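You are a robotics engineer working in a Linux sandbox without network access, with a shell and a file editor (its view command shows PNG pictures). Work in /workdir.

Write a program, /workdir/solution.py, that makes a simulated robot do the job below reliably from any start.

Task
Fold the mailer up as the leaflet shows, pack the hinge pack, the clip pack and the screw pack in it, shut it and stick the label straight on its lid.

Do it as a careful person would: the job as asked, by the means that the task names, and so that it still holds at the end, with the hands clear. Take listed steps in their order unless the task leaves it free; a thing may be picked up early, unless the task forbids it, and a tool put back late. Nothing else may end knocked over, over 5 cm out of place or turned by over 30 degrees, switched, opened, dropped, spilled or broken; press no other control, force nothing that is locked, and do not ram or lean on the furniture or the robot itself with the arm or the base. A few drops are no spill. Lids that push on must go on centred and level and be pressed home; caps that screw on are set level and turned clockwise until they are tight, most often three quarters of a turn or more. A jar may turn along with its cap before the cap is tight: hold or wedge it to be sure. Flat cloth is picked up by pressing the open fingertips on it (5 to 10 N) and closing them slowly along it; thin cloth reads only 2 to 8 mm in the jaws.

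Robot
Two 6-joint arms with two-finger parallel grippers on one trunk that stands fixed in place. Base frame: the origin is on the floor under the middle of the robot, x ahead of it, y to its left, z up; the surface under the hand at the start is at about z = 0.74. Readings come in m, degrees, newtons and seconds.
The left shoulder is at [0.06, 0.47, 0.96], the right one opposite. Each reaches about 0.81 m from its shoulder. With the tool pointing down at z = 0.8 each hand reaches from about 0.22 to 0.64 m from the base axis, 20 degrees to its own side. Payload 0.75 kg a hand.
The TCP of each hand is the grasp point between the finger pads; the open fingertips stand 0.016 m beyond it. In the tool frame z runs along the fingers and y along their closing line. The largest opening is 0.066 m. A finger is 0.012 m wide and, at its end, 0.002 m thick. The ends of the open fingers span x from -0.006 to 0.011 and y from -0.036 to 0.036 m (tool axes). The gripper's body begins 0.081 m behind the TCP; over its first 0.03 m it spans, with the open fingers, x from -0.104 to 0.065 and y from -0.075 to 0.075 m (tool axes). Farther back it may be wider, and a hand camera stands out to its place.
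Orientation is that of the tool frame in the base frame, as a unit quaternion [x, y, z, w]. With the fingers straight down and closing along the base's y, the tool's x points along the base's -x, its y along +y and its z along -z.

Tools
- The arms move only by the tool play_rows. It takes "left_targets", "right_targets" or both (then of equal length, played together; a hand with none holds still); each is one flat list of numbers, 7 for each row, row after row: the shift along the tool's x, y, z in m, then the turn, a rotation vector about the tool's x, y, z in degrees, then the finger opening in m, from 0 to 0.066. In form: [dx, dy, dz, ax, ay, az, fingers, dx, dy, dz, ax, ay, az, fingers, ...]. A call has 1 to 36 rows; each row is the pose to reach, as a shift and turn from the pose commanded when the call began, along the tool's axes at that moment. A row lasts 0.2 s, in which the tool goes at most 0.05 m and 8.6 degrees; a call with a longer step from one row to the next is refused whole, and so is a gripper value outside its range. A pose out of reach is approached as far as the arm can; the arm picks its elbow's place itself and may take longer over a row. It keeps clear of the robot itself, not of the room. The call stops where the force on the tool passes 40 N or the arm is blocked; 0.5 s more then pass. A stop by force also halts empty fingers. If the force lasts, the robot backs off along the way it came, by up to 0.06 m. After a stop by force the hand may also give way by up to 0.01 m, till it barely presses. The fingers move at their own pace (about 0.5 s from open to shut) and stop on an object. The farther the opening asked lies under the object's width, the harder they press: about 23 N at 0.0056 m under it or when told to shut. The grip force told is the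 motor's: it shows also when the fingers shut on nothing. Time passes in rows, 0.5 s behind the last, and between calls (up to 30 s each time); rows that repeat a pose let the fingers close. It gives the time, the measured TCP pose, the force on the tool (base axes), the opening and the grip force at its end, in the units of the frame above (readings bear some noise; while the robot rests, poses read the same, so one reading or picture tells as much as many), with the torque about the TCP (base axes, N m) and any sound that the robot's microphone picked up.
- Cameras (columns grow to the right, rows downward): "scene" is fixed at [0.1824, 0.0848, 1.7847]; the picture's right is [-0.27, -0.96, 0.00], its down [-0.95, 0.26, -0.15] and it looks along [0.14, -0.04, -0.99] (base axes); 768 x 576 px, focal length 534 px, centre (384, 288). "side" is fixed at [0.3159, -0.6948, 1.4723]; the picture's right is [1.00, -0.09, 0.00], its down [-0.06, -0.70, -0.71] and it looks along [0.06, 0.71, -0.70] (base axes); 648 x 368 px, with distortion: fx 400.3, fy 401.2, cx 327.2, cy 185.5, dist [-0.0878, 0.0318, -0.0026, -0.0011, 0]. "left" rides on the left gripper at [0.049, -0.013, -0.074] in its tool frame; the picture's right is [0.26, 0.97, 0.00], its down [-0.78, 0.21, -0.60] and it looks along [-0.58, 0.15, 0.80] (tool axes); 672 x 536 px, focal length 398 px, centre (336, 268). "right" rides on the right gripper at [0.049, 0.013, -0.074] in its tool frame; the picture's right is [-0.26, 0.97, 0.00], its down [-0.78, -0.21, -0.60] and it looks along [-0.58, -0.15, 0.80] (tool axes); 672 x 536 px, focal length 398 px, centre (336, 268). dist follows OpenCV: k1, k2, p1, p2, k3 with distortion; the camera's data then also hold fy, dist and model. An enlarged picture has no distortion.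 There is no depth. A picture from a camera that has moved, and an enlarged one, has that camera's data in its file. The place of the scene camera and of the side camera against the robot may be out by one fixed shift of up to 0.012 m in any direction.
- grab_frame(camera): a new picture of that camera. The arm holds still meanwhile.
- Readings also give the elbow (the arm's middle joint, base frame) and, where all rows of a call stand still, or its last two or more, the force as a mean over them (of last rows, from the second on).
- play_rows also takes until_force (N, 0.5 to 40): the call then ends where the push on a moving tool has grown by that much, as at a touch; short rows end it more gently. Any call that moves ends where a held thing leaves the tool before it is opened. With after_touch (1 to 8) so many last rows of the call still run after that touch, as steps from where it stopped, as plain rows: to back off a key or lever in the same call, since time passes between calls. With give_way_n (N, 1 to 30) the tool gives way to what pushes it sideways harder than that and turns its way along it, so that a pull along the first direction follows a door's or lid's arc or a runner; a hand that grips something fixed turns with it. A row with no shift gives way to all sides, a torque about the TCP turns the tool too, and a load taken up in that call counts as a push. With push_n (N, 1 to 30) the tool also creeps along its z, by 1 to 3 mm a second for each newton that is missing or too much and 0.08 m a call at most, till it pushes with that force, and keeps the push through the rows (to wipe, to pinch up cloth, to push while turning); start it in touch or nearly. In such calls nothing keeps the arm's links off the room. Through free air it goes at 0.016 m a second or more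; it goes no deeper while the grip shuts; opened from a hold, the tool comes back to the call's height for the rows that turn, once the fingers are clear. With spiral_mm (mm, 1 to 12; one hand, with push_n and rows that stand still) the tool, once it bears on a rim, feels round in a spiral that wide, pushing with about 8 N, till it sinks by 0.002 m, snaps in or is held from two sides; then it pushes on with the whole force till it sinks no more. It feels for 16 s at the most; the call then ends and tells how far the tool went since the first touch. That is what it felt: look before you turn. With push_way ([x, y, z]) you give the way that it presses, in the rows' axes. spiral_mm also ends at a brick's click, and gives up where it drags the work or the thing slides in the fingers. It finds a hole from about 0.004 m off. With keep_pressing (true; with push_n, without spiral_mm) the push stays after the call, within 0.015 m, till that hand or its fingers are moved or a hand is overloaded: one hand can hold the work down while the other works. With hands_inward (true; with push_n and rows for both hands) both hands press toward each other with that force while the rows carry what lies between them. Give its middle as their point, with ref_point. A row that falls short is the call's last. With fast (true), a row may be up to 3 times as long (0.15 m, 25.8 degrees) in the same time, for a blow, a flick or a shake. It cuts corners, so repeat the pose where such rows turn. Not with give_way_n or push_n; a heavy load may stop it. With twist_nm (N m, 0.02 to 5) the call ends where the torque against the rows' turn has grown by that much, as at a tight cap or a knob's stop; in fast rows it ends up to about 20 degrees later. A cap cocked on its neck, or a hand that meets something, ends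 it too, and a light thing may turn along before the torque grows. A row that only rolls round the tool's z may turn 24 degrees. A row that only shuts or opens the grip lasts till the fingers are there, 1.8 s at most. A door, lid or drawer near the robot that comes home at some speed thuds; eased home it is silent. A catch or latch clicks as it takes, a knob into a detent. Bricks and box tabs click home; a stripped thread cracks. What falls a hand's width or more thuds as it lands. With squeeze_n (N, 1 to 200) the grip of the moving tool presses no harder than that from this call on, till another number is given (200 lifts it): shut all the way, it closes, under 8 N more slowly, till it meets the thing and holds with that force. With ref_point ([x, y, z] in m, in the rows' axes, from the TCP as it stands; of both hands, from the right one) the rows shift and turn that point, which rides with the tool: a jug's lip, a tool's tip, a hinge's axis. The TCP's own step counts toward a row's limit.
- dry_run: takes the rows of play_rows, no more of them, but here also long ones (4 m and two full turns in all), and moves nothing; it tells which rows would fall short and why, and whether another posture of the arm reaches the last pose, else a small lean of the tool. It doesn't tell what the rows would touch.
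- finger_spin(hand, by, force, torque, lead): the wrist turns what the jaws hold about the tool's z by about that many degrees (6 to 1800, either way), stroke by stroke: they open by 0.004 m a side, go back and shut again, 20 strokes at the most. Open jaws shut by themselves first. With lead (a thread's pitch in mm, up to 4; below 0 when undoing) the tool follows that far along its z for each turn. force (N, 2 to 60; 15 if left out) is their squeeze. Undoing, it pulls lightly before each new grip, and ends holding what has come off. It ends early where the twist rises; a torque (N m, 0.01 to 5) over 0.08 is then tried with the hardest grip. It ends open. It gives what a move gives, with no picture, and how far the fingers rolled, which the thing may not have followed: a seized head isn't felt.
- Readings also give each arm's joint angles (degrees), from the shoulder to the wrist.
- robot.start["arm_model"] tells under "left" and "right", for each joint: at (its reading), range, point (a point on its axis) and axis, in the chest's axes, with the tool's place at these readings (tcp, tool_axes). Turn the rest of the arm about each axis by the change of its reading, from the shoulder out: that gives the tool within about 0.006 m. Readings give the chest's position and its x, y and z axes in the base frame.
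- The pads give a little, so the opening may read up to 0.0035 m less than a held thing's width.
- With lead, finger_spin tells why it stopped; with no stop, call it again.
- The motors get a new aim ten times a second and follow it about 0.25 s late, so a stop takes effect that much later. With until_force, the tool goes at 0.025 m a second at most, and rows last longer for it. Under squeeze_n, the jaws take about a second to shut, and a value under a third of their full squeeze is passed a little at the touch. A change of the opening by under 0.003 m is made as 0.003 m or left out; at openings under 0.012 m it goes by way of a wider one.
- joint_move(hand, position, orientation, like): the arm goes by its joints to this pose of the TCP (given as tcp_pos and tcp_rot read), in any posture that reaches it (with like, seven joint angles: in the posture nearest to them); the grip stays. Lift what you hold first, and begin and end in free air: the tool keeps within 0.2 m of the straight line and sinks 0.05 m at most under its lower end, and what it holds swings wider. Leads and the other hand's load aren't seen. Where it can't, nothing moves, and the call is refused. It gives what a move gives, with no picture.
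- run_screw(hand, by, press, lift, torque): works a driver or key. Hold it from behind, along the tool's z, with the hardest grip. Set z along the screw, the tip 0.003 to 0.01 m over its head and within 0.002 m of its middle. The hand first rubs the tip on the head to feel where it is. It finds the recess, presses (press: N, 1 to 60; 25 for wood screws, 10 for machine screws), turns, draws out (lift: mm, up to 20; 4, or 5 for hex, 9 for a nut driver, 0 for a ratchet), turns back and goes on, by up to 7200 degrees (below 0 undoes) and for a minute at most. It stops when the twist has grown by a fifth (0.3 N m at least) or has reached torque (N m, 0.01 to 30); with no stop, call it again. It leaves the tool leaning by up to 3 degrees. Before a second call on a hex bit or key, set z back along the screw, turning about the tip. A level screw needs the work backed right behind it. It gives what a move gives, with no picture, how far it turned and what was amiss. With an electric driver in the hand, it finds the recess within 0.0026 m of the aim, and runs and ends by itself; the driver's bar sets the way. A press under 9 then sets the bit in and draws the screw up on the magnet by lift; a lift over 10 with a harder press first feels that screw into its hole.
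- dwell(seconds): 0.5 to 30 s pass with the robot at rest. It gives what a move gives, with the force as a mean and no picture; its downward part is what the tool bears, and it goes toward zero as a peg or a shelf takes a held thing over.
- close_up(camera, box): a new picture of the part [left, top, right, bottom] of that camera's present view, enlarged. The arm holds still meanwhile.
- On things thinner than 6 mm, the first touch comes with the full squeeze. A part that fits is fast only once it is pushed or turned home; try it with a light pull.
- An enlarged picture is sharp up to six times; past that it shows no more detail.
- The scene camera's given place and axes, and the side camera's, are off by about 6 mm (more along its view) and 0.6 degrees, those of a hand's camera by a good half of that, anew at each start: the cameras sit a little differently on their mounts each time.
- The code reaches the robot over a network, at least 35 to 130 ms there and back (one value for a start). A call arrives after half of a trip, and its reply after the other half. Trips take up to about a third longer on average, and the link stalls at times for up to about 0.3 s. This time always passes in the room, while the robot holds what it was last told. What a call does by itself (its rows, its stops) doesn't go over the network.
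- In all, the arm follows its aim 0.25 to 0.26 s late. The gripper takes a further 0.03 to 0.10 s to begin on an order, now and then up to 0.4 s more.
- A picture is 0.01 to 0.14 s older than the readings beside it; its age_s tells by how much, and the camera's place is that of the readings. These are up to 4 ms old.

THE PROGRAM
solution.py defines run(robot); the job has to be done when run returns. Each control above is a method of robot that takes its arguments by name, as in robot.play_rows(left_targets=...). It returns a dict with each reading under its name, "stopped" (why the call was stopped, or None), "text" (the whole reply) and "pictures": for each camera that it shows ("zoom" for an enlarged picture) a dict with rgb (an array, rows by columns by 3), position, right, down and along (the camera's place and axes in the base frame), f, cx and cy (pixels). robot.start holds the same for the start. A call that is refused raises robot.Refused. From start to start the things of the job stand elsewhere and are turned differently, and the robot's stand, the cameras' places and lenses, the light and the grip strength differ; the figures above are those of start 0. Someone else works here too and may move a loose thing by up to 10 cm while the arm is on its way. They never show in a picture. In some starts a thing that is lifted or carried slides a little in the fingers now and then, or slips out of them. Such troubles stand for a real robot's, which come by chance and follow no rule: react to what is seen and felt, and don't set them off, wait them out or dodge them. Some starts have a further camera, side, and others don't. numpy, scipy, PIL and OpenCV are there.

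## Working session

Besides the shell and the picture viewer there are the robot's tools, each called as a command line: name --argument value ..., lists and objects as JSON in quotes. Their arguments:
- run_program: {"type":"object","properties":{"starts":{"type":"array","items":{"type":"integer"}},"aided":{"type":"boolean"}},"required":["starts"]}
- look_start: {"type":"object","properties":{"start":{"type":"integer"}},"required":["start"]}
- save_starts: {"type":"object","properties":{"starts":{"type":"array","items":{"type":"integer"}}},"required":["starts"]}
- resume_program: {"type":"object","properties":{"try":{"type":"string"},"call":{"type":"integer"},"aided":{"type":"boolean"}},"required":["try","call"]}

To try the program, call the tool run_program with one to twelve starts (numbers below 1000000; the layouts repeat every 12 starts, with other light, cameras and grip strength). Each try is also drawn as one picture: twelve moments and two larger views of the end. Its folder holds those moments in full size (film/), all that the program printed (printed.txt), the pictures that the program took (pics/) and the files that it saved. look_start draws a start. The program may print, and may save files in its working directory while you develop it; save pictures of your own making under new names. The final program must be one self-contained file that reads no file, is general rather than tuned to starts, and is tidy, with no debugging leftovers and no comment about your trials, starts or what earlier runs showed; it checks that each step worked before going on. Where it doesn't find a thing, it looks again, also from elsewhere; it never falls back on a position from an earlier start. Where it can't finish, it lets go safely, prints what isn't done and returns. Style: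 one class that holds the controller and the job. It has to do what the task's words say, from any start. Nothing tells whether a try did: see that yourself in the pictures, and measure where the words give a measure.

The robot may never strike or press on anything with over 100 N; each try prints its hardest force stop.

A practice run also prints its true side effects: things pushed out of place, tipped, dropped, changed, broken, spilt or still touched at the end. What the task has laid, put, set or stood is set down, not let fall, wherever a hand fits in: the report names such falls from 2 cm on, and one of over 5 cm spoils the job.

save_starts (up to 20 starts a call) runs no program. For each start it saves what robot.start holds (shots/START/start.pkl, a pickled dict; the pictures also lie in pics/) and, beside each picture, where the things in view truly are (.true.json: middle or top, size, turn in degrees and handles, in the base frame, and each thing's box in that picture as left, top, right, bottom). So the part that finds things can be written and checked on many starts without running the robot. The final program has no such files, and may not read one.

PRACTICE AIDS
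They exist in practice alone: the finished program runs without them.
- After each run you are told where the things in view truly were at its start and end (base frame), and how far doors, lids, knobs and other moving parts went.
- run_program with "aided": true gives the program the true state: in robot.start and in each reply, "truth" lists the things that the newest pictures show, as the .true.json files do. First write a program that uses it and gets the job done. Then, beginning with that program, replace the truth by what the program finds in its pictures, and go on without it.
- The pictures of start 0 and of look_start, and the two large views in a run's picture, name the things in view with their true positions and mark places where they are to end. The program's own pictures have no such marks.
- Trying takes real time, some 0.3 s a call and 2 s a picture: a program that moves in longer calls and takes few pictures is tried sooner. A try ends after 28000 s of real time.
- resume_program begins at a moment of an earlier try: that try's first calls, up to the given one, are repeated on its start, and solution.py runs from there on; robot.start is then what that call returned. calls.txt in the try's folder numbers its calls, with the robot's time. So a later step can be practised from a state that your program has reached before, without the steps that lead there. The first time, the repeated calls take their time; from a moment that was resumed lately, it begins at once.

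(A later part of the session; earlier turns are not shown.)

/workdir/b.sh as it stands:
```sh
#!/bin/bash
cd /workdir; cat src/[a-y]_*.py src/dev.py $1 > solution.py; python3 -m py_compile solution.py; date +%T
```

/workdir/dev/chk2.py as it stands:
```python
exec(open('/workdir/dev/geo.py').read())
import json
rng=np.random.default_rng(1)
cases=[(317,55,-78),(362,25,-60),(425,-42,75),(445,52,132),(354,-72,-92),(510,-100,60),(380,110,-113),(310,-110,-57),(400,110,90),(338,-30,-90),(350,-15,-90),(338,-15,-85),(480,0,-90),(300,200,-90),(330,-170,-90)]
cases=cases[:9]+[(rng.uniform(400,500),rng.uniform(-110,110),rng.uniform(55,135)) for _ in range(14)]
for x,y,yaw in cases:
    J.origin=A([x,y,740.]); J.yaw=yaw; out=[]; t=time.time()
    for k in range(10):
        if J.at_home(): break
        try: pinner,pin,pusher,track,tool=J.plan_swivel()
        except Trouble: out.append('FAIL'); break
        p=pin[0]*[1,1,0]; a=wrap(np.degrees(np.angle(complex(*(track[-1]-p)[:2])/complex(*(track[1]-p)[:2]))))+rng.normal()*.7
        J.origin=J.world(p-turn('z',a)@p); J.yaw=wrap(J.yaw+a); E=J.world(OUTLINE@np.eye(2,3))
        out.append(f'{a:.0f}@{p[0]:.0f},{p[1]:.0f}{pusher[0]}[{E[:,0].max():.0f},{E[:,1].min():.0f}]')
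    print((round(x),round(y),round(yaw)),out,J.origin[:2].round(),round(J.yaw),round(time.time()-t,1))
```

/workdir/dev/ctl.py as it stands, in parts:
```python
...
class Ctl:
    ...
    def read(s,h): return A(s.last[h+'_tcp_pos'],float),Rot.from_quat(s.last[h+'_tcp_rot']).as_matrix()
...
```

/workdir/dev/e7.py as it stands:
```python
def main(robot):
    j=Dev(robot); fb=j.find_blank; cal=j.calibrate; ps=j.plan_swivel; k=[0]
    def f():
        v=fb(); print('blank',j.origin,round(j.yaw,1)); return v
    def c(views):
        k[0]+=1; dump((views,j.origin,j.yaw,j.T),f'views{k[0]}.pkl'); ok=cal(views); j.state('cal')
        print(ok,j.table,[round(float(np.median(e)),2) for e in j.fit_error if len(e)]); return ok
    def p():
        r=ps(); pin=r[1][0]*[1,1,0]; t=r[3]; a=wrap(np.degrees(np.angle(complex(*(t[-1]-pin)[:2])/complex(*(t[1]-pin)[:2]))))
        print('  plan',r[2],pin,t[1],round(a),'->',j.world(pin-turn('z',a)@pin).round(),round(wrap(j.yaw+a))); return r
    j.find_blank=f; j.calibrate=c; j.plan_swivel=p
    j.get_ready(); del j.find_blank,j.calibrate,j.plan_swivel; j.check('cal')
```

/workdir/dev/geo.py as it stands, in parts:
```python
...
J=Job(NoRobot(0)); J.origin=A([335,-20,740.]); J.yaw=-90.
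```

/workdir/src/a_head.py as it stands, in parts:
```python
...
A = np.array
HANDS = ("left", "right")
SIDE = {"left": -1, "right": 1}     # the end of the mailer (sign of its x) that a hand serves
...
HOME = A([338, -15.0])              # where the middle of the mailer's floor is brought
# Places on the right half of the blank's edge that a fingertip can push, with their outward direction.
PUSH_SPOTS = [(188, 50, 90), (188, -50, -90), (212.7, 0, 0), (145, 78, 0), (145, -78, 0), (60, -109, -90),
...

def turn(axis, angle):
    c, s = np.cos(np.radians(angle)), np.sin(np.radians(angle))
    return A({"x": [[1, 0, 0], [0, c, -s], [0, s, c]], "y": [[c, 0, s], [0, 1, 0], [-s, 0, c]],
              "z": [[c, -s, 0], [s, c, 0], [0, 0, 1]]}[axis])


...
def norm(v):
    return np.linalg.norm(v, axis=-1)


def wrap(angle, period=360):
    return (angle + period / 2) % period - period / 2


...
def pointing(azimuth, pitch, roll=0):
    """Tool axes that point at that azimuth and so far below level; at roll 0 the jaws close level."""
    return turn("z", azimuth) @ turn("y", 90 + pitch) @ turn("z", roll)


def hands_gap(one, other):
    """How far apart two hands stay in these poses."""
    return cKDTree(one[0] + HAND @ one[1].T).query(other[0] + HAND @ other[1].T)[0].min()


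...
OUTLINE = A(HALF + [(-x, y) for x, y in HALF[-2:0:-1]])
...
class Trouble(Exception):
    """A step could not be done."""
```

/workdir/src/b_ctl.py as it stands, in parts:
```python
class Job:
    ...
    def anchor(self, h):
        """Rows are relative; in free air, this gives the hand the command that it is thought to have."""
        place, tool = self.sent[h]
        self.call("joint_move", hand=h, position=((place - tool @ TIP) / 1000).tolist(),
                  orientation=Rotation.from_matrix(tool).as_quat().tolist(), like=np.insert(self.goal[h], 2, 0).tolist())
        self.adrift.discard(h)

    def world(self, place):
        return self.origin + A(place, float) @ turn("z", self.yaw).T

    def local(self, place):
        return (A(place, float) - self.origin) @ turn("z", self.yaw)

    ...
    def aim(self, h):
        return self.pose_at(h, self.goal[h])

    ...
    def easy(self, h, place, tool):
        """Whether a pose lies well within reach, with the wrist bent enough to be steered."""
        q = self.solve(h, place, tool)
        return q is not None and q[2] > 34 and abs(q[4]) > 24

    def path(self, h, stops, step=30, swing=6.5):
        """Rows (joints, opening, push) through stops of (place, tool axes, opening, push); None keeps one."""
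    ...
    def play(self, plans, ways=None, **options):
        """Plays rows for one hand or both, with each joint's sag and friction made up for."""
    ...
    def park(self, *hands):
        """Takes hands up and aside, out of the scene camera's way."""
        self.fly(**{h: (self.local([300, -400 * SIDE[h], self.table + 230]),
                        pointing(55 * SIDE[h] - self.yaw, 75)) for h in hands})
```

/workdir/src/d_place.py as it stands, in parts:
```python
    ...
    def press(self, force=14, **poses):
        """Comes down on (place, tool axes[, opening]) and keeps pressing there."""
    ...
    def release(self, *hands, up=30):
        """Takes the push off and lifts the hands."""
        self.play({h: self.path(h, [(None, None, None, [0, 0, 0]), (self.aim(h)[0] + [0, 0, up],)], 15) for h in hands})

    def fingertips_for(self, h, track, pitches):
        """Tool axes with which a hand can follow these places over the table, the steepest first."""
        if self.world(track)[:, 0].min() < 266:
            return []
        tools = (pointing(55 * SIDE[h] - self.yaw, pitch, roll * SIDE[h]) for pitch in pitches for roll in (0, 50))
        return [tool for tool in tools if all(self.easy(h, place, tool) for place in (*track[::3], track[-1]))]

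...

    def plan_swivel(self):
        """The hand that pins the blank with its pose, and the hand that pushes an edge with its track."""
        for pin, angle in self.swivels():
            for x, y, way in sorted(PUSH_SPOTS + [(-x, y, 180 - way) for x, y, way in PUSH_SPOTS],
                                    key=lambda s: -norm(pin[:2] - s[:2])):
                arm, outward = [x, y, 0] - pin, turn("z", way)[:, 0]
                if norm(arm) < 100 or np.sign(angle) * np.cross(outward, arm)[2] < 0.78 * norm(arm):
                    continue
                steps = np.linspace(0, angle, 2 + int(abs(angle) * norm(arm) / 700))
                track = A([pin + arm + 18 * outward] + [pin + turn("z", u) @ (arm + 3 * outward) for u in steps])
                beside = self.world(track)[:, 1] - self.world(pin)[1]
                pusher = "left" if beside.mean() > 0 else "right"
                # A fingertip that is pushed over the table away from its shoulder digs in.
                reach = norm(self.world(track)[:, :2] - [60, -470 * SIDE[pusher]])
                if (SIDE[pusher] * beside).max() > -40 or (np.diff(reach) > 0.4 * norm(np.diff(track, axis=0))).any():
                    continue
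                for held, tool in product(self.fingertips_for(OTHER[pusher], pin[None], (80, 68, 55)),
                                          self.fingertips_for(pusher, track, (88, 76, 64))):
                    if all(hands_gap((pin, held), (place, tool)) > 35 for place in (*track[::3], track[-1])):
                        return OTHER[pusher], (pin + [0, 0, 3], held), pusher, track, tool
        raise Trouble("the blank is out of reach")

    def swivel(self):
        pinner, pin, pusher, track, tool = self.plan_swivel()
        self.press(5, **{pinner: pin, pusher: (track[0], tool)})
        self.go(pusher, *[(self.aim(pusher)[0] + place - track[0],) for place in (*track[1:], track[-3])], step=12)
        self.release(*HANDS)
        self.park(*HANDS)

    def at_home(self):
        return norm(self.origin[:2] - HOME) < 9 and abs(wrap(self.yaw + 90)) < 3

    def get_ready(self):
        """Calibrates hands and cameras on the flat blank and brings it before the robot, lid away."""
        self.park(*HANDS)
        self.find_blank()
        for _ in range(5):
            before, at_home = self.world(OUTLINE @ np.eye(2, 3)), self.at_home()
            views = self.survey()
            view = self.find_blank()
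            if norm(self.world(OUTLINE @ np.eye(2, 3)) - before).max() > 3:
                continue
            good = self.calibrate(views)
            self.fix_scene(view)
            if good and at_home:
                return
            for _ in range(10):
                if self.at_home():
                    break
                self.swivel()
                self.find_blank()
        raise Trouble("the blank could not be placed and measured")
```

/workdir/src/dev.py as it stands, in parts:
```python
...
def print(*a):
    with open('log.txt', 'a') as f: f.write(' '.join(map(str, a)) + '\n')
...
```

```bash
cd /workdir && cp src/d_place.py dev/old_swivel.py && python3 - <<'E'
s=open('src/d_place.py').read()
a=s.index('    def fingertips_for'); b=s.index('    def at_home')
s=s[:a]+'''    def fingertip_for(self, h, track):
        """The steepest tool axes with which a hand can follow these places over the table, or None."""
        if self.world(track)[:, 0].min() < 270:
            return None
        tools = (pointing(55 * SIDE[h] - self.yaw, pitch, 30 * SIDE[h]) for pitch in (85, 72, 60))
        return next((tool for tool in tools if all(self.easy(h, place, tool) for place in track)), None)

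    def plan_drag(self):
        """Tracks and tool axes for two fingertips that drag the flat blank a stretch towards its home."""
        middle, rest = A([0, 62, 0.0]), wrap(-90 - self.yaw)
        spots = A([(x, y, 3) for x in range(-200, 201, 20) for y in range(-90, 241, 20)
                   if cv2.pointPolygonTest(OUTLINE.astype(np.float32), (x, y), True) > 16])
        for most, farthest in ((65, 150), (45, 150), (30, 100), (15, 80), (0, 50)):
            angle = np.clip(rest, -most, most)
            goal = [*HOME, 0] + turn("z", -90) @ middle - [55 * min(1, abs(rest - angle) / 20), 0, -self.table]
            shift = self.local(goal) - middle
            shift *= min(1, farthest / (norm(shift) + 1e-6))
            tracks = np.stack([middle + u * shift + (spots - middle) @ turn("z", u * angle).T for u in np.linspace(0, 1, 5)], 1)
            options = [[(track, tool) for track in tracks for tool in [self.fingertip_for(h, track)] if tool is not None]
                       for h in HANDS]
            pairs = sorted(product(*options), key=lambda pair: (
                abs(norm(pair[0][0][0] - pair[1][0][0]) - 240) + 0.5 * norm(pair[0][0][0] + pair[1][0][0] - 2 * middle)
                + 400 * (pair[0][1][2, 2] + pair[1][1][2, 2])))
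            for (left, left_tool), (right, right_tool) in pairs:
                if (self.world(left) - self.world(right))[:, 1].min() > 110 and all(
                        hands_gap((a, left_tool), (b, right_tool)) > 35 for a, b in zip(left, right)):
                    return {"left": (left, left_tool), "right": (right, right_tool)}
        raise Trouble("the blank is out of reach")

    def drag(self, tracks, force=12):
        """Presses fingertips on the card and slides it along their tracks."""
        self.press(force, **{h: (track[0], tool) for h, (track, tool) in tracks.items()})
        count = int(max(norm(np.diff(track, axis=0)).max() for track, _ in tracks.values()) / 10) + 1
        plans = {}
        for h, (track, _) in tracks.items():
            track = track - track[0] + self.aim(h)[0]
            places = np.vstack([np.linspace(a, b, count + 1)[1:] for a, b in zip(track, track[1:])])
            ways = np.repeat(np.diff(track, axis=0), count, 0)
            pushes = 0.3 * force * ways / (norm(ways)[:, None] + 2) - [0, 0, force]
            plans[h] = self.path(h, [(place, None, None, push) for place, push in zip(places, pushes)])
        self.play(plans)
        self.release(*tracks)

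'''+s[b:]
s=s.replace('''                self.swivel()
''','''                self.drag(self.plan_drag())
                self.park(*HANDS)
''')
open('src/d_place.py','w').write(s)
s=open('src/a_head.py').read()
a=s.index('# Places on the right half'); b=s.index('\n\ndef turn')
s=s[:a]+s[b:]
open('src/a_head.py','w').write(s)
s=open('dev/chk2.py').read()
a=s.index('        try: pinner'); b=s.index('        out.append(f')
s=s[:a]+'''        try: P=J.plan_drag()
        except Trouble: out.append('FAIL'); break
        l,r=P['left'][0],P['right'][0]; a=wrap(np.degrees(np.angle(complex(*(l[-1]-r[-1])[:2])/complex(*(l[0]-r[0])[:2]))))*.9; p=l[0]; pusher=[round(np.degrees(np.arcsin(-P[h][1][2,2]))) for h in HANDS]
        c0,c1=(l[0]+r[0])/2,(l[-1]+r[-1])/2
        J.origin=J.world(c0+.9*(c1-c0)-turn('z',a)@c0); J.yaw=wrap(J.yaw+a); E=J.world(OUTLINE@np.eye(2,3))
'''+s[b:].replace("@{p[0]:.0f},{p[1]:.0f}{pusher[0]}","/{norm(l[0]-r[0]):.0f}/{min(pusher)}")
open('dev/chk2.py','w').write(s)
s=open('dev/e7.py').read()
a=s.index('    def p():'); b=s.index('    j.find_blank=f')
s=s[:a]+'''    def p():
        P=ps(); l,r=P['left'][0],P['right'][0]; a=wrap(np.degrees(np.angle(complex(*(l[-1]-r[-1])[:2])/complex(*(l[0]-r[0])[:2]))))
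        print('  plan',l[0],r[0],round(a),'->',j.world(l[-1]-turn('z',a)@l[0]).round(),round(wrap(j.yaw+a))); return P
'''+s[b:]
open('dev/e7.py','w').write(s.replace('plan_swivel','plan_drag'))
E
python3 dev/chk2.py | cut -c1-200
```

```text
(317, 55, -78) ['-11/241/85[597,-224]'] [336.  -8.] -89 0.4
(362, 25, -60) ['-27/241/85[603,-228]', '-3/241/85[599,-231]'] [338. -15.] -90 0.9
(425, -42, 75) ['-58/241/85[582,-211]', '-58/234/85[530,-239]', '-43/241/85[597,-238]', '-4/241/85[598,-232]'] [337. -16.] -90 1.5
(445, 52, 132) ['58/240/85[558,-218]', '58/241/85[567,-209]', '19/241/85[597,-230]'] [334. -13.] -92 1.0
(354, -72, -92) ['2/241/85[600,-237]'] [340. -21.] -90 0.4
(510, -100, 60) ['-58/240/85[574,-194]', '-58/241/85[548,-254]', '-30/241/85[596,-236]', '-3/241/85[598,-231]'] [337. -15.] -90 1.3
(380, 110, -113) ['21/241/85[604,-219]', '2/241/85[599,-230]'] [338. -14.] -90 0.7
(310, -110, -57) ['-30/241/85[598,-242]', '-3/241/85[598,-232]'] [338. -16.] -90 0.8
(400, 110, 90) ['-58/241/85[583,-208]', '-58/240/85[528,-218]', '-57/241/85[598,-240]', '-6/241/85[599,-232]'] [337. -16.] -89 1.5
(451, 99, 67) ['-58/198/72[577,-186]', '-58/234/85[541,-248]', '-36/241/85[597,-237]', '-4/241/85[598,-231]'] [337. -15.] -90 1.5
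(495, -41, 89) ['-58/241/85[593,-223]', '-58/240/85[527,-220]', '-56/241/85[598,-240]', '-6/241/85[599,-232]'] [337. -16.] -89 1.6
(483, -20, 99) ['58/241/85[591,-224]', '58/234/85[529,-215]', '49/241/85[598,-227]', '5/241/85[599,-230]'] [337. -14.] -91 1.6
(403, 56, 98) ['58/241/85[584,-217]', '58/240/85[527,-214]', '49/241/85[598,-227]', '5/241/85[599,-230]'] [337. -14.] -91 1.2
(433, 63, 79) ['-58/241/85[586,-205]', '-58/234/85[529,-232]', '-47/241/85[598,-239]', '-5/241/85[598,-232]'] [337. -16.] -89 1.1
(445, -81, 87) ['-58/241/85[588,-226]', '-58/240/85[524,-221]', '-54/241/85[598,-240]', '-5/241/85[599,-232]'] [337. -16.] -89 1.1
(420, -52, 115) ['58/234/85[572,-225]', '58/234/85[543,-199]', '34/241/85[597,-229]', '3/241/85[598,-231]'] [337. -15.] -90 1.4
(428, -3, 133) ['58/240/85[555,-224]', '58/241/85[571,-211]', '18/241/85[597,-230]'] [334. -13.] -92 1.1
(496, 49, 98) ['58/241/85[593,-217]', '58/240/85[528,-214]', '49/241/85[598,-227]', '5/241/85[599,-230]'] [337. -14.] -91 1.7
(428, -75, 133) ['58/228/85[555,-229]', '58/241/85[569,-211]', '18/241/85[597,-230]'] [334. -13.] -92 1.1
(452, -85, 105) ['58/241/85[585,-231]', '58/234/85[530,-209]', '43/241/85[597,-228]', '4/241/85[598,-230]'] [337. -14.] -90 1.5
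(478, 25, 128) ['58/234/85[564,-219]', '58/241/85[558,-203]', '22/241/85[596,-229]'] [333. -12.] -92 1.2
(404, 6, 92) ['58/241/85[584,-219]', '58/240/85[525,-220]', '55/241/85[598,-227]', '6/241/85[599,-230]'] [337. -14.] -91 1.3
(406, 31, 123) ['58/234/85[561,-214]', '58/233/85[549,-194]', '27/241/85[596,-229]'] [333. -12.] -93 1.0
```

```bash
cd /workdir && ./b.sh dev/e7.py
```

```text
06:34:07
```

run_program --starts '[0,4,5,7]' --aided true

```text
start 0: the program ran to its end; ended at 135 s after 121 calls; force stops 0; side effects: none; picture: runs/024_start0/film.png
truly, at the start (base frame, m): mailer middle [0.317, 0.055, 0.741], turned -78.0 degrees; hinge pack middle [0.272, 0.342, 0.748], turned -142.0 degrees; mailer inside top [0.321, 0.055, 0.743], turned -78.0 degrees; clip pack middle [0.572, 0.273, 0.748], turned -105.0 degrees; screw pack middle [0.392, 0.307, 0.748], turned 17.0 degrees; label middle [0.462, -0.352, 0.815], turned -79.0 degrees; mailer right outer wall middle [0.343, -0.069, 0.741], turned to -0.0 degrees (shut 90.0, open 0.0); mailer right wall top middle [0.35, -0.099, 0.741], turned to 0.0 degrees (shut 90.0, open 0.0); mailer left back ear middle [0.371, 0.187, 0.741], turned to 0.0 degrees (shut 90.0, open 0.0); mailer right back ear middle [0.42, -0.045, 0.741], turned to 0.0 degrees (shut 90.0, open 0.0); mailer left lid wing middle [0.454, 0.193, 0.741], turned to 0.0 degrees (shut 90.0, open 0.0); mailer right inner wall middle [0.356, -0.128, 0.741], turned to 0.0 degrees (shut 90.0, open 0.0); mailer right front ear middle [0.263, -0.078, 0.741], turned to -0.0 degrees (shut 90.0, open 0.0); mailer left inner wall middle [0.278, 0.238, 0.741], turned to 0.0 degrees (shut 90.0, open 0.0); mailer left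 wall top middle [0.284, 0.208, 0.741], turned to 0.0 degrees (shut 90.0, open 0.0); mailer left outer wall middle [0.291, 0.178, 0.741], turned to -0.0 degrees (shut 90.0, open 0.0)
truly, at the end (base frame, m): mailer middle [0.335, -0.014, 0.742], turned -89.0 degrees; hinge pack middle [0.272, 0.342, 0.748], turned -142.0 degrees; mailer inside top [0.339, -0.014, 0.743], turned -89.0 degrees; clip pack middle [0.572, 0.273, 0.748], turned -105.0 degrees; screw pack middle [0.392, 0.307, 0.748], turned 17.0 degrees; label middle [0.462, -0.352, 0.815], turned -79.0 degrees; label feeder middle [0.501, -0.344, 0.777], turned -79.0 degrees; mailer right inner wall middle [0.339, -0.201, 0.742], turned to -0.0 degrees (shut 90.0, open 0.0); mailer left inner wall middle [0.331, 0.173, 0.742], turned to -0.0 degrees (shut 90.0, open 0.0); mailer right wall top middle [0.338, -0.171, 0.742], turned to -0.0 degrees (shut 90.0, open 0.0); mailer left wall top middle [0.331, 0.143, 0.742], turned to -0.0 degrees (shut 90.0, open 0.0); mailer right outer wall middle [0.337, -0.14, 0.742], turned to 0.1 degrees (shut 90.0, open 0.0); mailer right front ear middle [0.257, -0.134, 0.742], turned to 0.0 degrees (shut 90.0, open 0.0); mailer left outer wall middle [0.332, 0.112, 0.742], turned to 0.0 degrees (shut 90.0, open 0.0); mailer left front ear middle [0.252, 0.103, 0.742], turned to 0.0 degrees (shut 90.0, open 0.0); mailer right back ear middle [0.417, -0.131, 0.742], turned to 0.0 degrees (shut 90.0, open 0.0)
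truly, parts that move: mailer right outer wall turns from 90 (shut) to 0 (open) degrees: -0 at the start, -0 to 0.1 on the way, 0.1 at the end; mailer right wall top turns from 90 (shut) to 0 (open) degrees: 0 at the start, 0 to 0 on the way, -0 at the end; mailer left back ear turns from 90 (shut) to 0 (open) degrees: 0 at the start, 0 to 0.1 on the way, 0.1 at the end; mailer right back ear turns from 90 (shut) to 0 (open) degrees: 0 at the start, 0 to 0 on the way, 0 at the end; mailer left lid wing turns from 90 (shut) to 0 (open) degrees: 0 at the start, 0 to 0.1 on the way, 0.1 at the end; mailer right inner wall turns from 90 (shut) to 0 (open) degrees: 0 at the start, 0 to 0 on the way, -0 at the end; mailer right front ear turns from 90 (shut) to 0 (open) degrees: -0 at the start, -0 to -0 on the way, 0 at the end; mailer left inner wall turns from 90 (shut) to 0 (open) degrees: 0 at the start, 0 to 0 on the way, -0 at the end

start 4: the program ran to its end; ended at 181 s after 157 calls; force stops 0; side effects: none; picture: runs/024_start4/film.png
truly, at the start (base frame, m): mailer middle [0.445, 0.052, 0.741], turned 132.0 degrees; hinge pack middle [0.326, 0.297, 0.748], turned 48.0 degrees; mailer inside top [0.442, 0.049, 0.743], turned 132.0 degrees; clip pack middle [0.466, 0.257, 0.748], turned -32.0 degrees; screw pack middle [0.52, 0.369, 0.748], turned -151.0 degrees; label middle [0.499, -0.4, 0.815], turned -89.0 degrees; mailer right inner wall middle [0.32, 0.191, 0.741], turned to 0.0 degrees (shut 90.0, open 0.0); mailer right wall top middle [0.34, 0.169, 0.741], turned to 0.0 degrees (shut 90.0, open 0.0); mailer lid middle [0.324, -0.056, 0.741], turned to -0.0 degrees (shut 90.0, open 0.0); mailer right outer wall middle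 [0.361, 0.146, 0.741], turned to -0.0 degrees (shut 90.0, open 0.0); mailer back wall middle [0.384, -0.002, 0.741], turned to -0.0 degrees (shut 90.0, open 0.0); mailer right front ear middle [0.425, 0.194, 0.741], turned to -0.0 degrees (shut 90.0, open 0.0); mailer left lid wing middle [0.395, -0.136, 0.741], turned to 0.0 degrees (shut 90.0, open 0.0); mailer tuck flap middle [0.268, -0.107, 0.741], turned to -0.0 degrees (shut 90.0, open 0.0); mailer left back ear middle [0.464, -0.09, 0.741], turned to 0.0 degrees (shut 90.0, open 0.0); mailer right lid wing middle [0.252, 0.023, 0.741], turned to 0.0 degrees (shut 90.0, open 0.0)
truly, at the end (base frame, m): mailer middle [0.343, -0.009, 0.742], turned -92.0 degrees; hinge pack middle [0.326, 0.297, 0.748], turned 48.0 degrees; mailer inside top [0.347, -0.009, 0.743], turned -92.0 degrees; clip pack middle [0.466, 0.257, 0.748], turned -32.0 degrees; screw pack middle [0.52, 0.369, 0.748], turned -151.0 degrees; label middle [0.499, -0.4, 0.815], turned -89.0 degrees; label feeder middle [0.539, -0.399, 0.777], turned -89.0 degrees; mailer right inner wall middle [0.335, -0.196, 0.742], turned to -0.0 degrees (shut 90.0, open 0.0); mailer left inner wall middle [0.351, 0.178, 0.742], turned to -0.0 degrees (shut 90.0, open 0.0); mailer right wall top middle [0.336, -0.165, 0.742], turned to -0.0 degrees (shut 90.0, open 0.0); mailer left wall top middle [0.35, 0.148, 0.742], turned to -0.0 degrees (shut 90.0, open 0.0); mailer right outer wall middle [0.338, -0.135, 0.742], turned to 0.1 degrees (shut 90.0, open 0.0); mailer right front ear middle [0.258, -0.124, 0.742], turned to 0.0 degrees (shut 90.0, open 0.0); mailer left outer wall middle [0.348, 0.117, 0.742], turned to 0.0 degrees (shut 90.0, open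 0.0); mailer left front ear middle [0.268, 0.113, 0.742], turned to 0.1 degrees (shut 90.0, open 0.0); mailer right back ear middle [0.418, -0.13, 0.742], turned to 0.1 degrees (shut 90.0, open 0.0)
truly, parts that move: mailer right inner wall turns from 90 (shut) to 0 (open) degrees: 0 at the start, 0 to 0 on the way, -0 at the end; mailer right wall top turns from 90 (shut) to 0 (open) degrees: 0 at the start, 0 to 0 on the way, -0 at the end; mailer lid turns from 90 (shut) to 0 (open) degrees: -0 at the start, -0 to -0 on the way, 0 at the end; mailer right outer wall turns from 90 (shut) to 0 (open) degrees: -0 at the start, -0 to 0.2 on the way, 0.1 at the end; mailer back wall turns from 90 (shut) to 0 (open) degrees: -0 at the start, -0 to -0 on the way, -0 at the end; mailer right front ear turns from 90 (shut) to 0 (open) degrees: -0 at the start, -0 to -0 on the way, 0 at the end; mailer left lid wing turns from 90 (shut) to 0 (open) degrees: 0 at the start, 0 to 0.1 on the way, 0.1 at the end; mailer tuck flap turns from 90 (shut) to 0 (open) degrees: -0 at the start, -0 to -0 on the way, 0 at the end

start 5: the program ran to its end; ended at 205 s after 169 calls; force stops 0; side effects: none; picture: runs/024_start5/film.png
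truly, at the start (base frame, m): mailer middle [0.425, -0.042, 0.741], turned 75.0 degrees; hinge pack middle [0.348, 0.477, 0.748], turned 92.0 degrees; mailer inside top [0.421, -0.041, 0.743], turned 75.0 degrees; clip pack middle [0.49, 0.266, 0.748], turned -87.0 degrees; screw pack middle [0.505, 0.356, 0.748], turned -62.0 degrees; label middle [0.528, -0.341, 0.815], turned -76.0 degrees; mailer left back ear middle [0.317, -0.136, 0.741], turned to 0.0 degrees (shut 90.0, open 0.0); mailer back wall middle [0.346, -0.021, 0.741], turned to -0.0 degrees (shut 90.0, open 0.0); mailer left outer wall middle [0.393, -0.164, 0.741], turned to -0.0 degrees (shut 90.0, open 0.0); mailer left lid wing middle [0.241, -0.104, 0.741], turned to 0.0 degrees (shut 90.0, open 0.0); mailer left wall top middle [0.385, -0.194, 0.741], turned to 0.0 degrees (shut 90.0, open 0.0); mailer lid middle [0.269, 0.0, 0.741], turned to -0.0 degrees (shut 90.0, open 0.0); mailer left inner wall middle [0.377, -0.223, 0.741], turned to 0.0 degrees (shut 90.0, open 0.0); mailer right inner wall middle [0.474, 0.139, 0.741], turned to 0.0 degrees (shut 90.0, open 0.0); mailer left front ear middle [0.472, -0.177, 0.741], turned to -0.0 degrees (shut 90.0, open 0.0); mailer front wall middle [0.504, -0.063, 0.741], turned to 0.0 degrees (shut 90.0, open 0.0)
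truly, at the end (base frame, m): mailer middle [0.338, -0.017, 0.741], turned -90.0 degrees; hinge pack middle [0.348, 0.477, 0.748], turned 92.0 degrees; mailer inside top [0.342, -0.017, 0.743], turned -90.0 degrees; clip pack middle [0.49, 0.266, 0.748], turned -87.0 degrees; screw pack middle [0.505, 0.356, 0.748], turned -62.0 degrees; label middle [0.528, -0.341, 0.815], turned -76.0 degrees; mailer right inner wall middle [0.34, -0.204, 0.742], turned to -0.0 degrees (shut 90.0, open 0.0); mailer right wall top middle [0.34, -0.174, 0.742], turned to -0.0 degrees (shut 90.0, open 0.0); mailer left inner wall middle [0.337, 0.17, 0.742], turned to -0.0 degrees (shut 90.0, open 0.0); label feeder middle [0.567, -0.331, 0.777], turned -76.0 degrees; mailer right outer wall middle [0.339, -0.143, 0.742], turned to 0.0 degrees (shut 90.0, open 0.0); mailer left wall top middle [0.337, 0.14, 0.742], turned to -0.0 degrees (shut 90.0, open 0.0); mailer right front ear middle [0.259, -0.136, 0.742], turned to 0.1 degrees (shut 90.0, open 0.0); mailer right back ear middle [0.419, -0.135, 0.742], turned to 0.1 degrees (shut 90.0, open 0.0); mailer left outer wall middle [0.337, 0.109, 0.742], turned to 0.1 degrees (shut 90.0, open 0.0); mailer left front ear middle [0.257, 0.101, 0.742], turned to 0.1 degrees (shut 90.0, open 0.0)
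truly, parts that move: mailer left back ear turns from 90 (shut) to 0 (open) degrees: 0 at the start, 0 to 0.1 on the way, 0.1 at the end; mailer back wall turns from 90 (shut) to 0 (open) degrees: -0 at the start, -0 to -0 on the way, 0 at the end; mailer left outer wall turns from 90 (shut) to 0 (open) degrees: -0 at the start, -0 to 0.2 on the way, 0.1 at the end; mailer left lid wing turns from 90 (shut) to 0 (open) degrees: 0 at the start, 0 to 0.1 on the way, 0.1 at the end; mailer left wall top turns from 90 (shut) to 0 (open) degrees: 0 at the start, 0 to 0 on the way, -0 at the end; mailer lid turns from 90 (shut) to 0 (open) degrees: -0 at the start, -0 to -0 on the way, -0 at the end; mailer left inner wall turns from 90 (shut) to 0 (open) degrees: 0 at the start, 0 to 0 on the way, -0 at the end; mailer right inner wall turns from 90 (shut) to 0 (open) degrees: 0 at the start, 0 to 0 on the way, -0 at the end

start 7: the program ran to its end; ended at 137 s after 121 calls; force stops 0; side effects: none; picture: runs/024_start7/film.png
truly, at the start (base frame, m): mailer middle [0.354, -0.072, 0.741], turned -92.0 degrees; hinge pack middle [0.525, 0.358, 0.748], turned 7.0 degrees; mailer inside top [0.358, -0.073, 0.743], turned -92.0 degrees; clip pack middle [0.441, 0.27, 0.748], turned 37.0 degrees; screw pack middle [0.287, 0.274, 0.748], turned -92.0 degrees; label middle [0.457, -0.408, 0.815], turned -115.0 degrees; mailer right outer wall middle [0.349, -0.198, 0.741], turned to -0.0 degrees (shut 90.0, open 0.0); mailer right front ear middle [0.27, -0.188, 0.741], turned to -0.0 degrees (shut 90.0, open 0.0); mailer front wall middle [0.273, -0.07, 0.741], turned to 0.0 degrees (shut 90.0, open 0.0); mailer right wall top middle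 [0.348, -0.229, 0.741], turned to 0.0 degrees (shut 90.0, open 0.0); mailer right back ear middle [0.43, -0.194, 0.741], turned to 0.0 degrees (shut 90.0, open 0.0); mailer back wall middle [0.436, -0.075, 0.741], turned to -0.0 degrees (shut 90.0, open 0.0); mailer right inner wall middle [0.347, -0.26, 0.741], turned to 0.0 degrees (shut 90.0, open 0.0); mailer left front ear middle [0.278, 0.049, 0.741], turned to -0.0 degrees (shut 90.0, open 0.0); mailer left inner wall middle [0.361, 0.115, 0.741], turned to 0.0 degrees (shut 90.0, open 0.0); mailer left wall top middle [0.36, 0.084, 0.741], turned to 0.0 degrees (shut 90.0, open 0.0)
truly, at the end (base frame, m): mailer middle [0.343, -0.017, 0.742], turned -90.0 degrees; hinge pack middle [0.525, 0.358, 0.748], turned 7.0 degrees; mailer inside top [0.347, -0.017, 0.743], turned -90.0 degrees; clip pack middle [0.441, 0.27, 0.748], turned 37.0 degrees; screw pack middle [0.287, 0.274, 0.748], turned -92.0 degrees; label middle [0.457, -0.408, 0.815], turned -115.0 degrees; label feeder middle [0.494, -0.426, 0.777], turned -115.0 degrees; mailer right inner wall middle [0.343, -0.204, 0.742], turned to -0.0 degrees (shut 90.0, open 0.0); mailer right wall top middle [0.343, -0.173, 0.742], turned to -0.0 degrees (shut 90.0, open 0.0); mailer left inner wall middle [0.344, 0.171, 0.742], turned to -0.0 degrees (shut 90.0, open 0.0); mailer right outer wall middle [0.343, -0.143, 0.742], turned to 0.0 degrees (shut 90.0, open 0.0); mailer left wall top middle [0.344, 0.14, 0.742], turned to -0.0 degrees (shut 90.0, open 0.0); mailer right front ear middle [0.263, -0.135, 0.742], turned to 0.0 degrees (shut 90.0, open 0.0); mailer right back ear middle [0.423, -0.135, 0.742], turned to 0.1 degrees (shut 90.0,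 open 0.0); mailer left outer wall middle [0.344, 0.109, 0.742], turned to 0.0 degrees (shut 90.0, open 0.0); mailer left front ear middle [0.263, 0.102, 0.742], turned to 0.0 degrees (shut 90.0, open 0.0)
truly, parts that move: mailer right outer wall turns from 90 (shut) to 0 (open) degrees: -0 at the start, -0 to -0 on the way, 0 at the end; mailer right front ear turns from 90 (shut) to 0 (open) degrees: -0 at the start, -0 to -0 on the way, 0 at the end; mailer front wall turns from 90 (shut) to 0 (open) degrees: 0 at the start, 0 to 0 on the way, 0 at the end; mailer right wall top turns from 90 (shut) to 0 (open) degrees: 0 at the start, 0 to 0 on the way, -0 at the end; mailer right back ear turns from 90 (shut) to 0 (open) degrees: 0 at the start, 0 to 0.1 on the way, 0.1 at the end; mailer back wall turns from 90 (shut) to 0 (open) degrees: -0 at the start, -0 to -0 on the way, -0 at the end; mailer right inner wall turns from 90 (shut) to 0 (open) degrees: 0 at the start, 0 to 0 on the way, -0 at the end; mailer left front ear turns from 90 (shut) to 0 (open) degrees: -0 at the start, -0 to -0 on the way, 0 at the end
```

```bash
cd /workdir; for d in runs/024*; do echo $d; cat $d/log.txt | cut -c1-200 | grep -v "^  File\|^    " | tail -24; done
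```

```text
runs/024_start0
blank [311.41  45.68 740.  ] -77.7
blank [311.42  45.75 740.  ] -77.7
  ## cal box [-0. -8.  1.] 0 tilt 0  
True 739.5673612363541 [0.22, 0.19, 0.37, 0.5, 0.29, 0.33, 0.78, 0.18, 0.27, 0.36, 0.23, 0.17, 0.1, 0.32, 0.5, 0.33]
  plan [-80. 150.   3.] [ 80. -30.   3.] -12 -> [338. -15. 740.] -90
blank [342.81 -11.71 739.57] -88.4
blank [342.81 -11.72 739.57] -88.4
  ## cal box [ 3. -8.  2.] -1 tilt 0  
True 739.5853228522329 [0.31, 0.48, 0.28, 0.42, 0.46, 0.42, 1.13, 0.28, 0.27, 0.36, 0.23, 0.22, 0.27, 0.25, 0.73, 0.35]
== checkpoint cal call 121 t=134.7
runs/024_start4
blank [456.86  59.66 740.  ] 132.1
blank [456.84  59.67 740.  ] 132.1
  ## cal box [ 2. -3.  1.] 1 tilt 0  
True 740.0228479945941 [0.35, 1.03, 0.27, 0.44, 0.2, 0.46, 0.37, 0.22, 0.26, 0.19, 0.27, 0.3, 0.48, 0.31, 0.24, 0.33]
  plan [  0. -50.   3.] [  0. 190.   3.] 65 -> [327.  44. 740.] -164
blank [380.22  58.76 740.02] 172.0
  plan [-80. -30.   3.] [ 80. 150.   3.] 65 -> [293.  19. 740.] -123
blank [325.92  48.83 740.02] -146.0
  plan [-80. -30.   3.] [ 80. 150.   3.] 56 -> [338. -15. 740.] -90
blank [335.84   2.55 740.02] -102.0
  plan [-80. -30.   3.] [ 80. 150.   3.] 12 -> [338. -15. 740.] -90
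blank [342.46 -11.14 740.02] -92.9
blank [342.45 -11.15 740.02] -92.9
  ## cal box [-4.  2.  2.] 1 tilt 0  
True 739.8731399857808 [0.28, 0.23, 0.31, 0.3, 0.24, 0.34, 0.88, 0.23, 0.26, 0.24, 0.19, 0.33, 0.37, 0.3, 0.81, 0.48]
== checkpoint cal call 157 t=180.4
runs/024_start5
blank [432.2  -37.83 740.  ] 75.3
blank [432.2  -37.82 740.  ] 75.3
  ## cal box [ 1. -2.  1.] 0 tilt 0  
True 739.8856844305449 [0.44, 0.24, 0.21, 0.44, 0.31, 0.34, 0.26, 0.2, 0.29, 0.53, 0.45, 0.37, 0.17, 0.35, 0.48, 0.26]
  plan [ 80. 150.   3.] [-80. -30.   3.] -65 -> [356. -76. 740.] 10
blank [359.86 -81.61 739.89] 16.8
  plan [-40. 170.   3.] [ 40. -50.   3.] -65 -> [299. -56. 740.] -48
blank [356.04 -90.37 739.89] -14.8
  plan [-80. 150.   3.] [ 80. -30.   3.] -65 -> [311. -26. 740.] -80
blank [333.81 -70.44 739.89] -56.6
  plan [-80. 150.   3.] [ 80. -30.   3.] -33 -> [338. -15. 740.] -90
blank [341.67 -27.95 739.89] -82.0
  plan [-80. -30.   3.] [ 80. 150.   3.] -8 -> [338. -15. 740.] -90
blank [336.19 -17.81 739.89] -89.5
blank [336.19 -17.81 739.89] -89.5
  ## cal box [-1.  4.  1.] 0 tilt 0  
True 739.5750652480035 [0.26, 0.24, 0.29, 0.3, 0.26, 0.34, 0.86, 0.32, 0.36, 0.5, 0.45, 0.4, 0.17, 0.23, 0.91, 0.59]
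== checkpoint cal call 169 t=204.3
runs/024_start7
blank [351.26 -78.63 740.  ] -92.4
blank [351.29 -78.63 740.  ] -92.4
  ## cal box [-1.  5.  1.] 0 tilt 0  
True 739.7494175763802 [0.4, 0.34, 0.34, 0.33, 0.18, 0.37, 0.56, 0.2, 0.35, 0.2, 0.41, 0.42, 0.23, 0.52, 0.51, 0.61]
  plan [-80. -30.   3.] [ 80. 150.   3.] 2 -> [338. -15. 740.] -90
blank [338.79 -16.77 739.75] -90.3
blank [338.8  -16.79 739.75] -90.3
  ## cal box [1. 4. 2.] 0 tilt 0  
True 739.7423764251882 [0.7, 0.35, 0.3, 0.43, 0.23, 0.35, 1.09, 0.22, 0.43, 0.44, 0.53, 0.39, 0.16, 0.28, 0.88, 0.55]
== checkpoint cal call 121 t=136.5
```

```bash
cd /workdir && cat runs/010_start11/printed.txt runs/010_start11/log.txt 2>/dev/null | cut -c1-140 | tail -26
```

```text
/workdir/runs/010_start11 True ['.link', 'solution.py', 'printed.txt']
  ## f130 hold 0 box [3. 4. 2.] 1 tilt 0  Rbe=118
  ## r130 box [3. 4. 2.] 1 tilt 0  Rbe=64
  ## f130 hold 0 box [3. 4. 2.] 1 tilt 0  Rbe=117
  ## r130 box [3. 4. 2.] 1 tilt 0  Rbe=65
  ## f130 hold 10 box [3. 4. 2.] 1 tilt 0  Rbe=116
  ## r130 box [3. 4. 2.] 1 tilt 0  Rbe=66
  ## f130 hold 30 box [3. 4. 2.] 1 tilt 0  Rbe=116
  ## r130 box [3. 4. 2.] 1 tilt 0  Rbe=67
  ## wait box [3. 4. 2.] 1 tilt 0  Rbe=67
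  ## f100 hold 0 box [3. 4. 2.] 1 tilt 0  Rbe=89
  ## r100 box [3. 4. 2.] 1 tilt 0  Rbe=67
  ## f150 hold 0 box [3. 4. 2.] 1 tilt 0  Rbe=138
  ## r150 box [3. 4. 2.] 1 tilt 0  Rbe=72
  ## f170 hold 0 box [3. 4. 2.] 1 tilt 0  Rbe=160
  ## r170 box [3. 4. 2.] 1 tilt 0  Rbe=83
  ## f180 hold 0 box [3. 4. 2.] 1 tilt 0  Rbe=170
  ## r180 box [3. 4. 2.] 1 tilt 0  Rbe=90
  ## f180 hold 20 box [3. 4. 2.] 1 tilt 0  Rbe=171
  ## r180 box [3. 4. 2.] 1 tilt 0  Rbe=103
  ## wait box [3. 4. 2.] 1 tilt 0  Rbe=103
```

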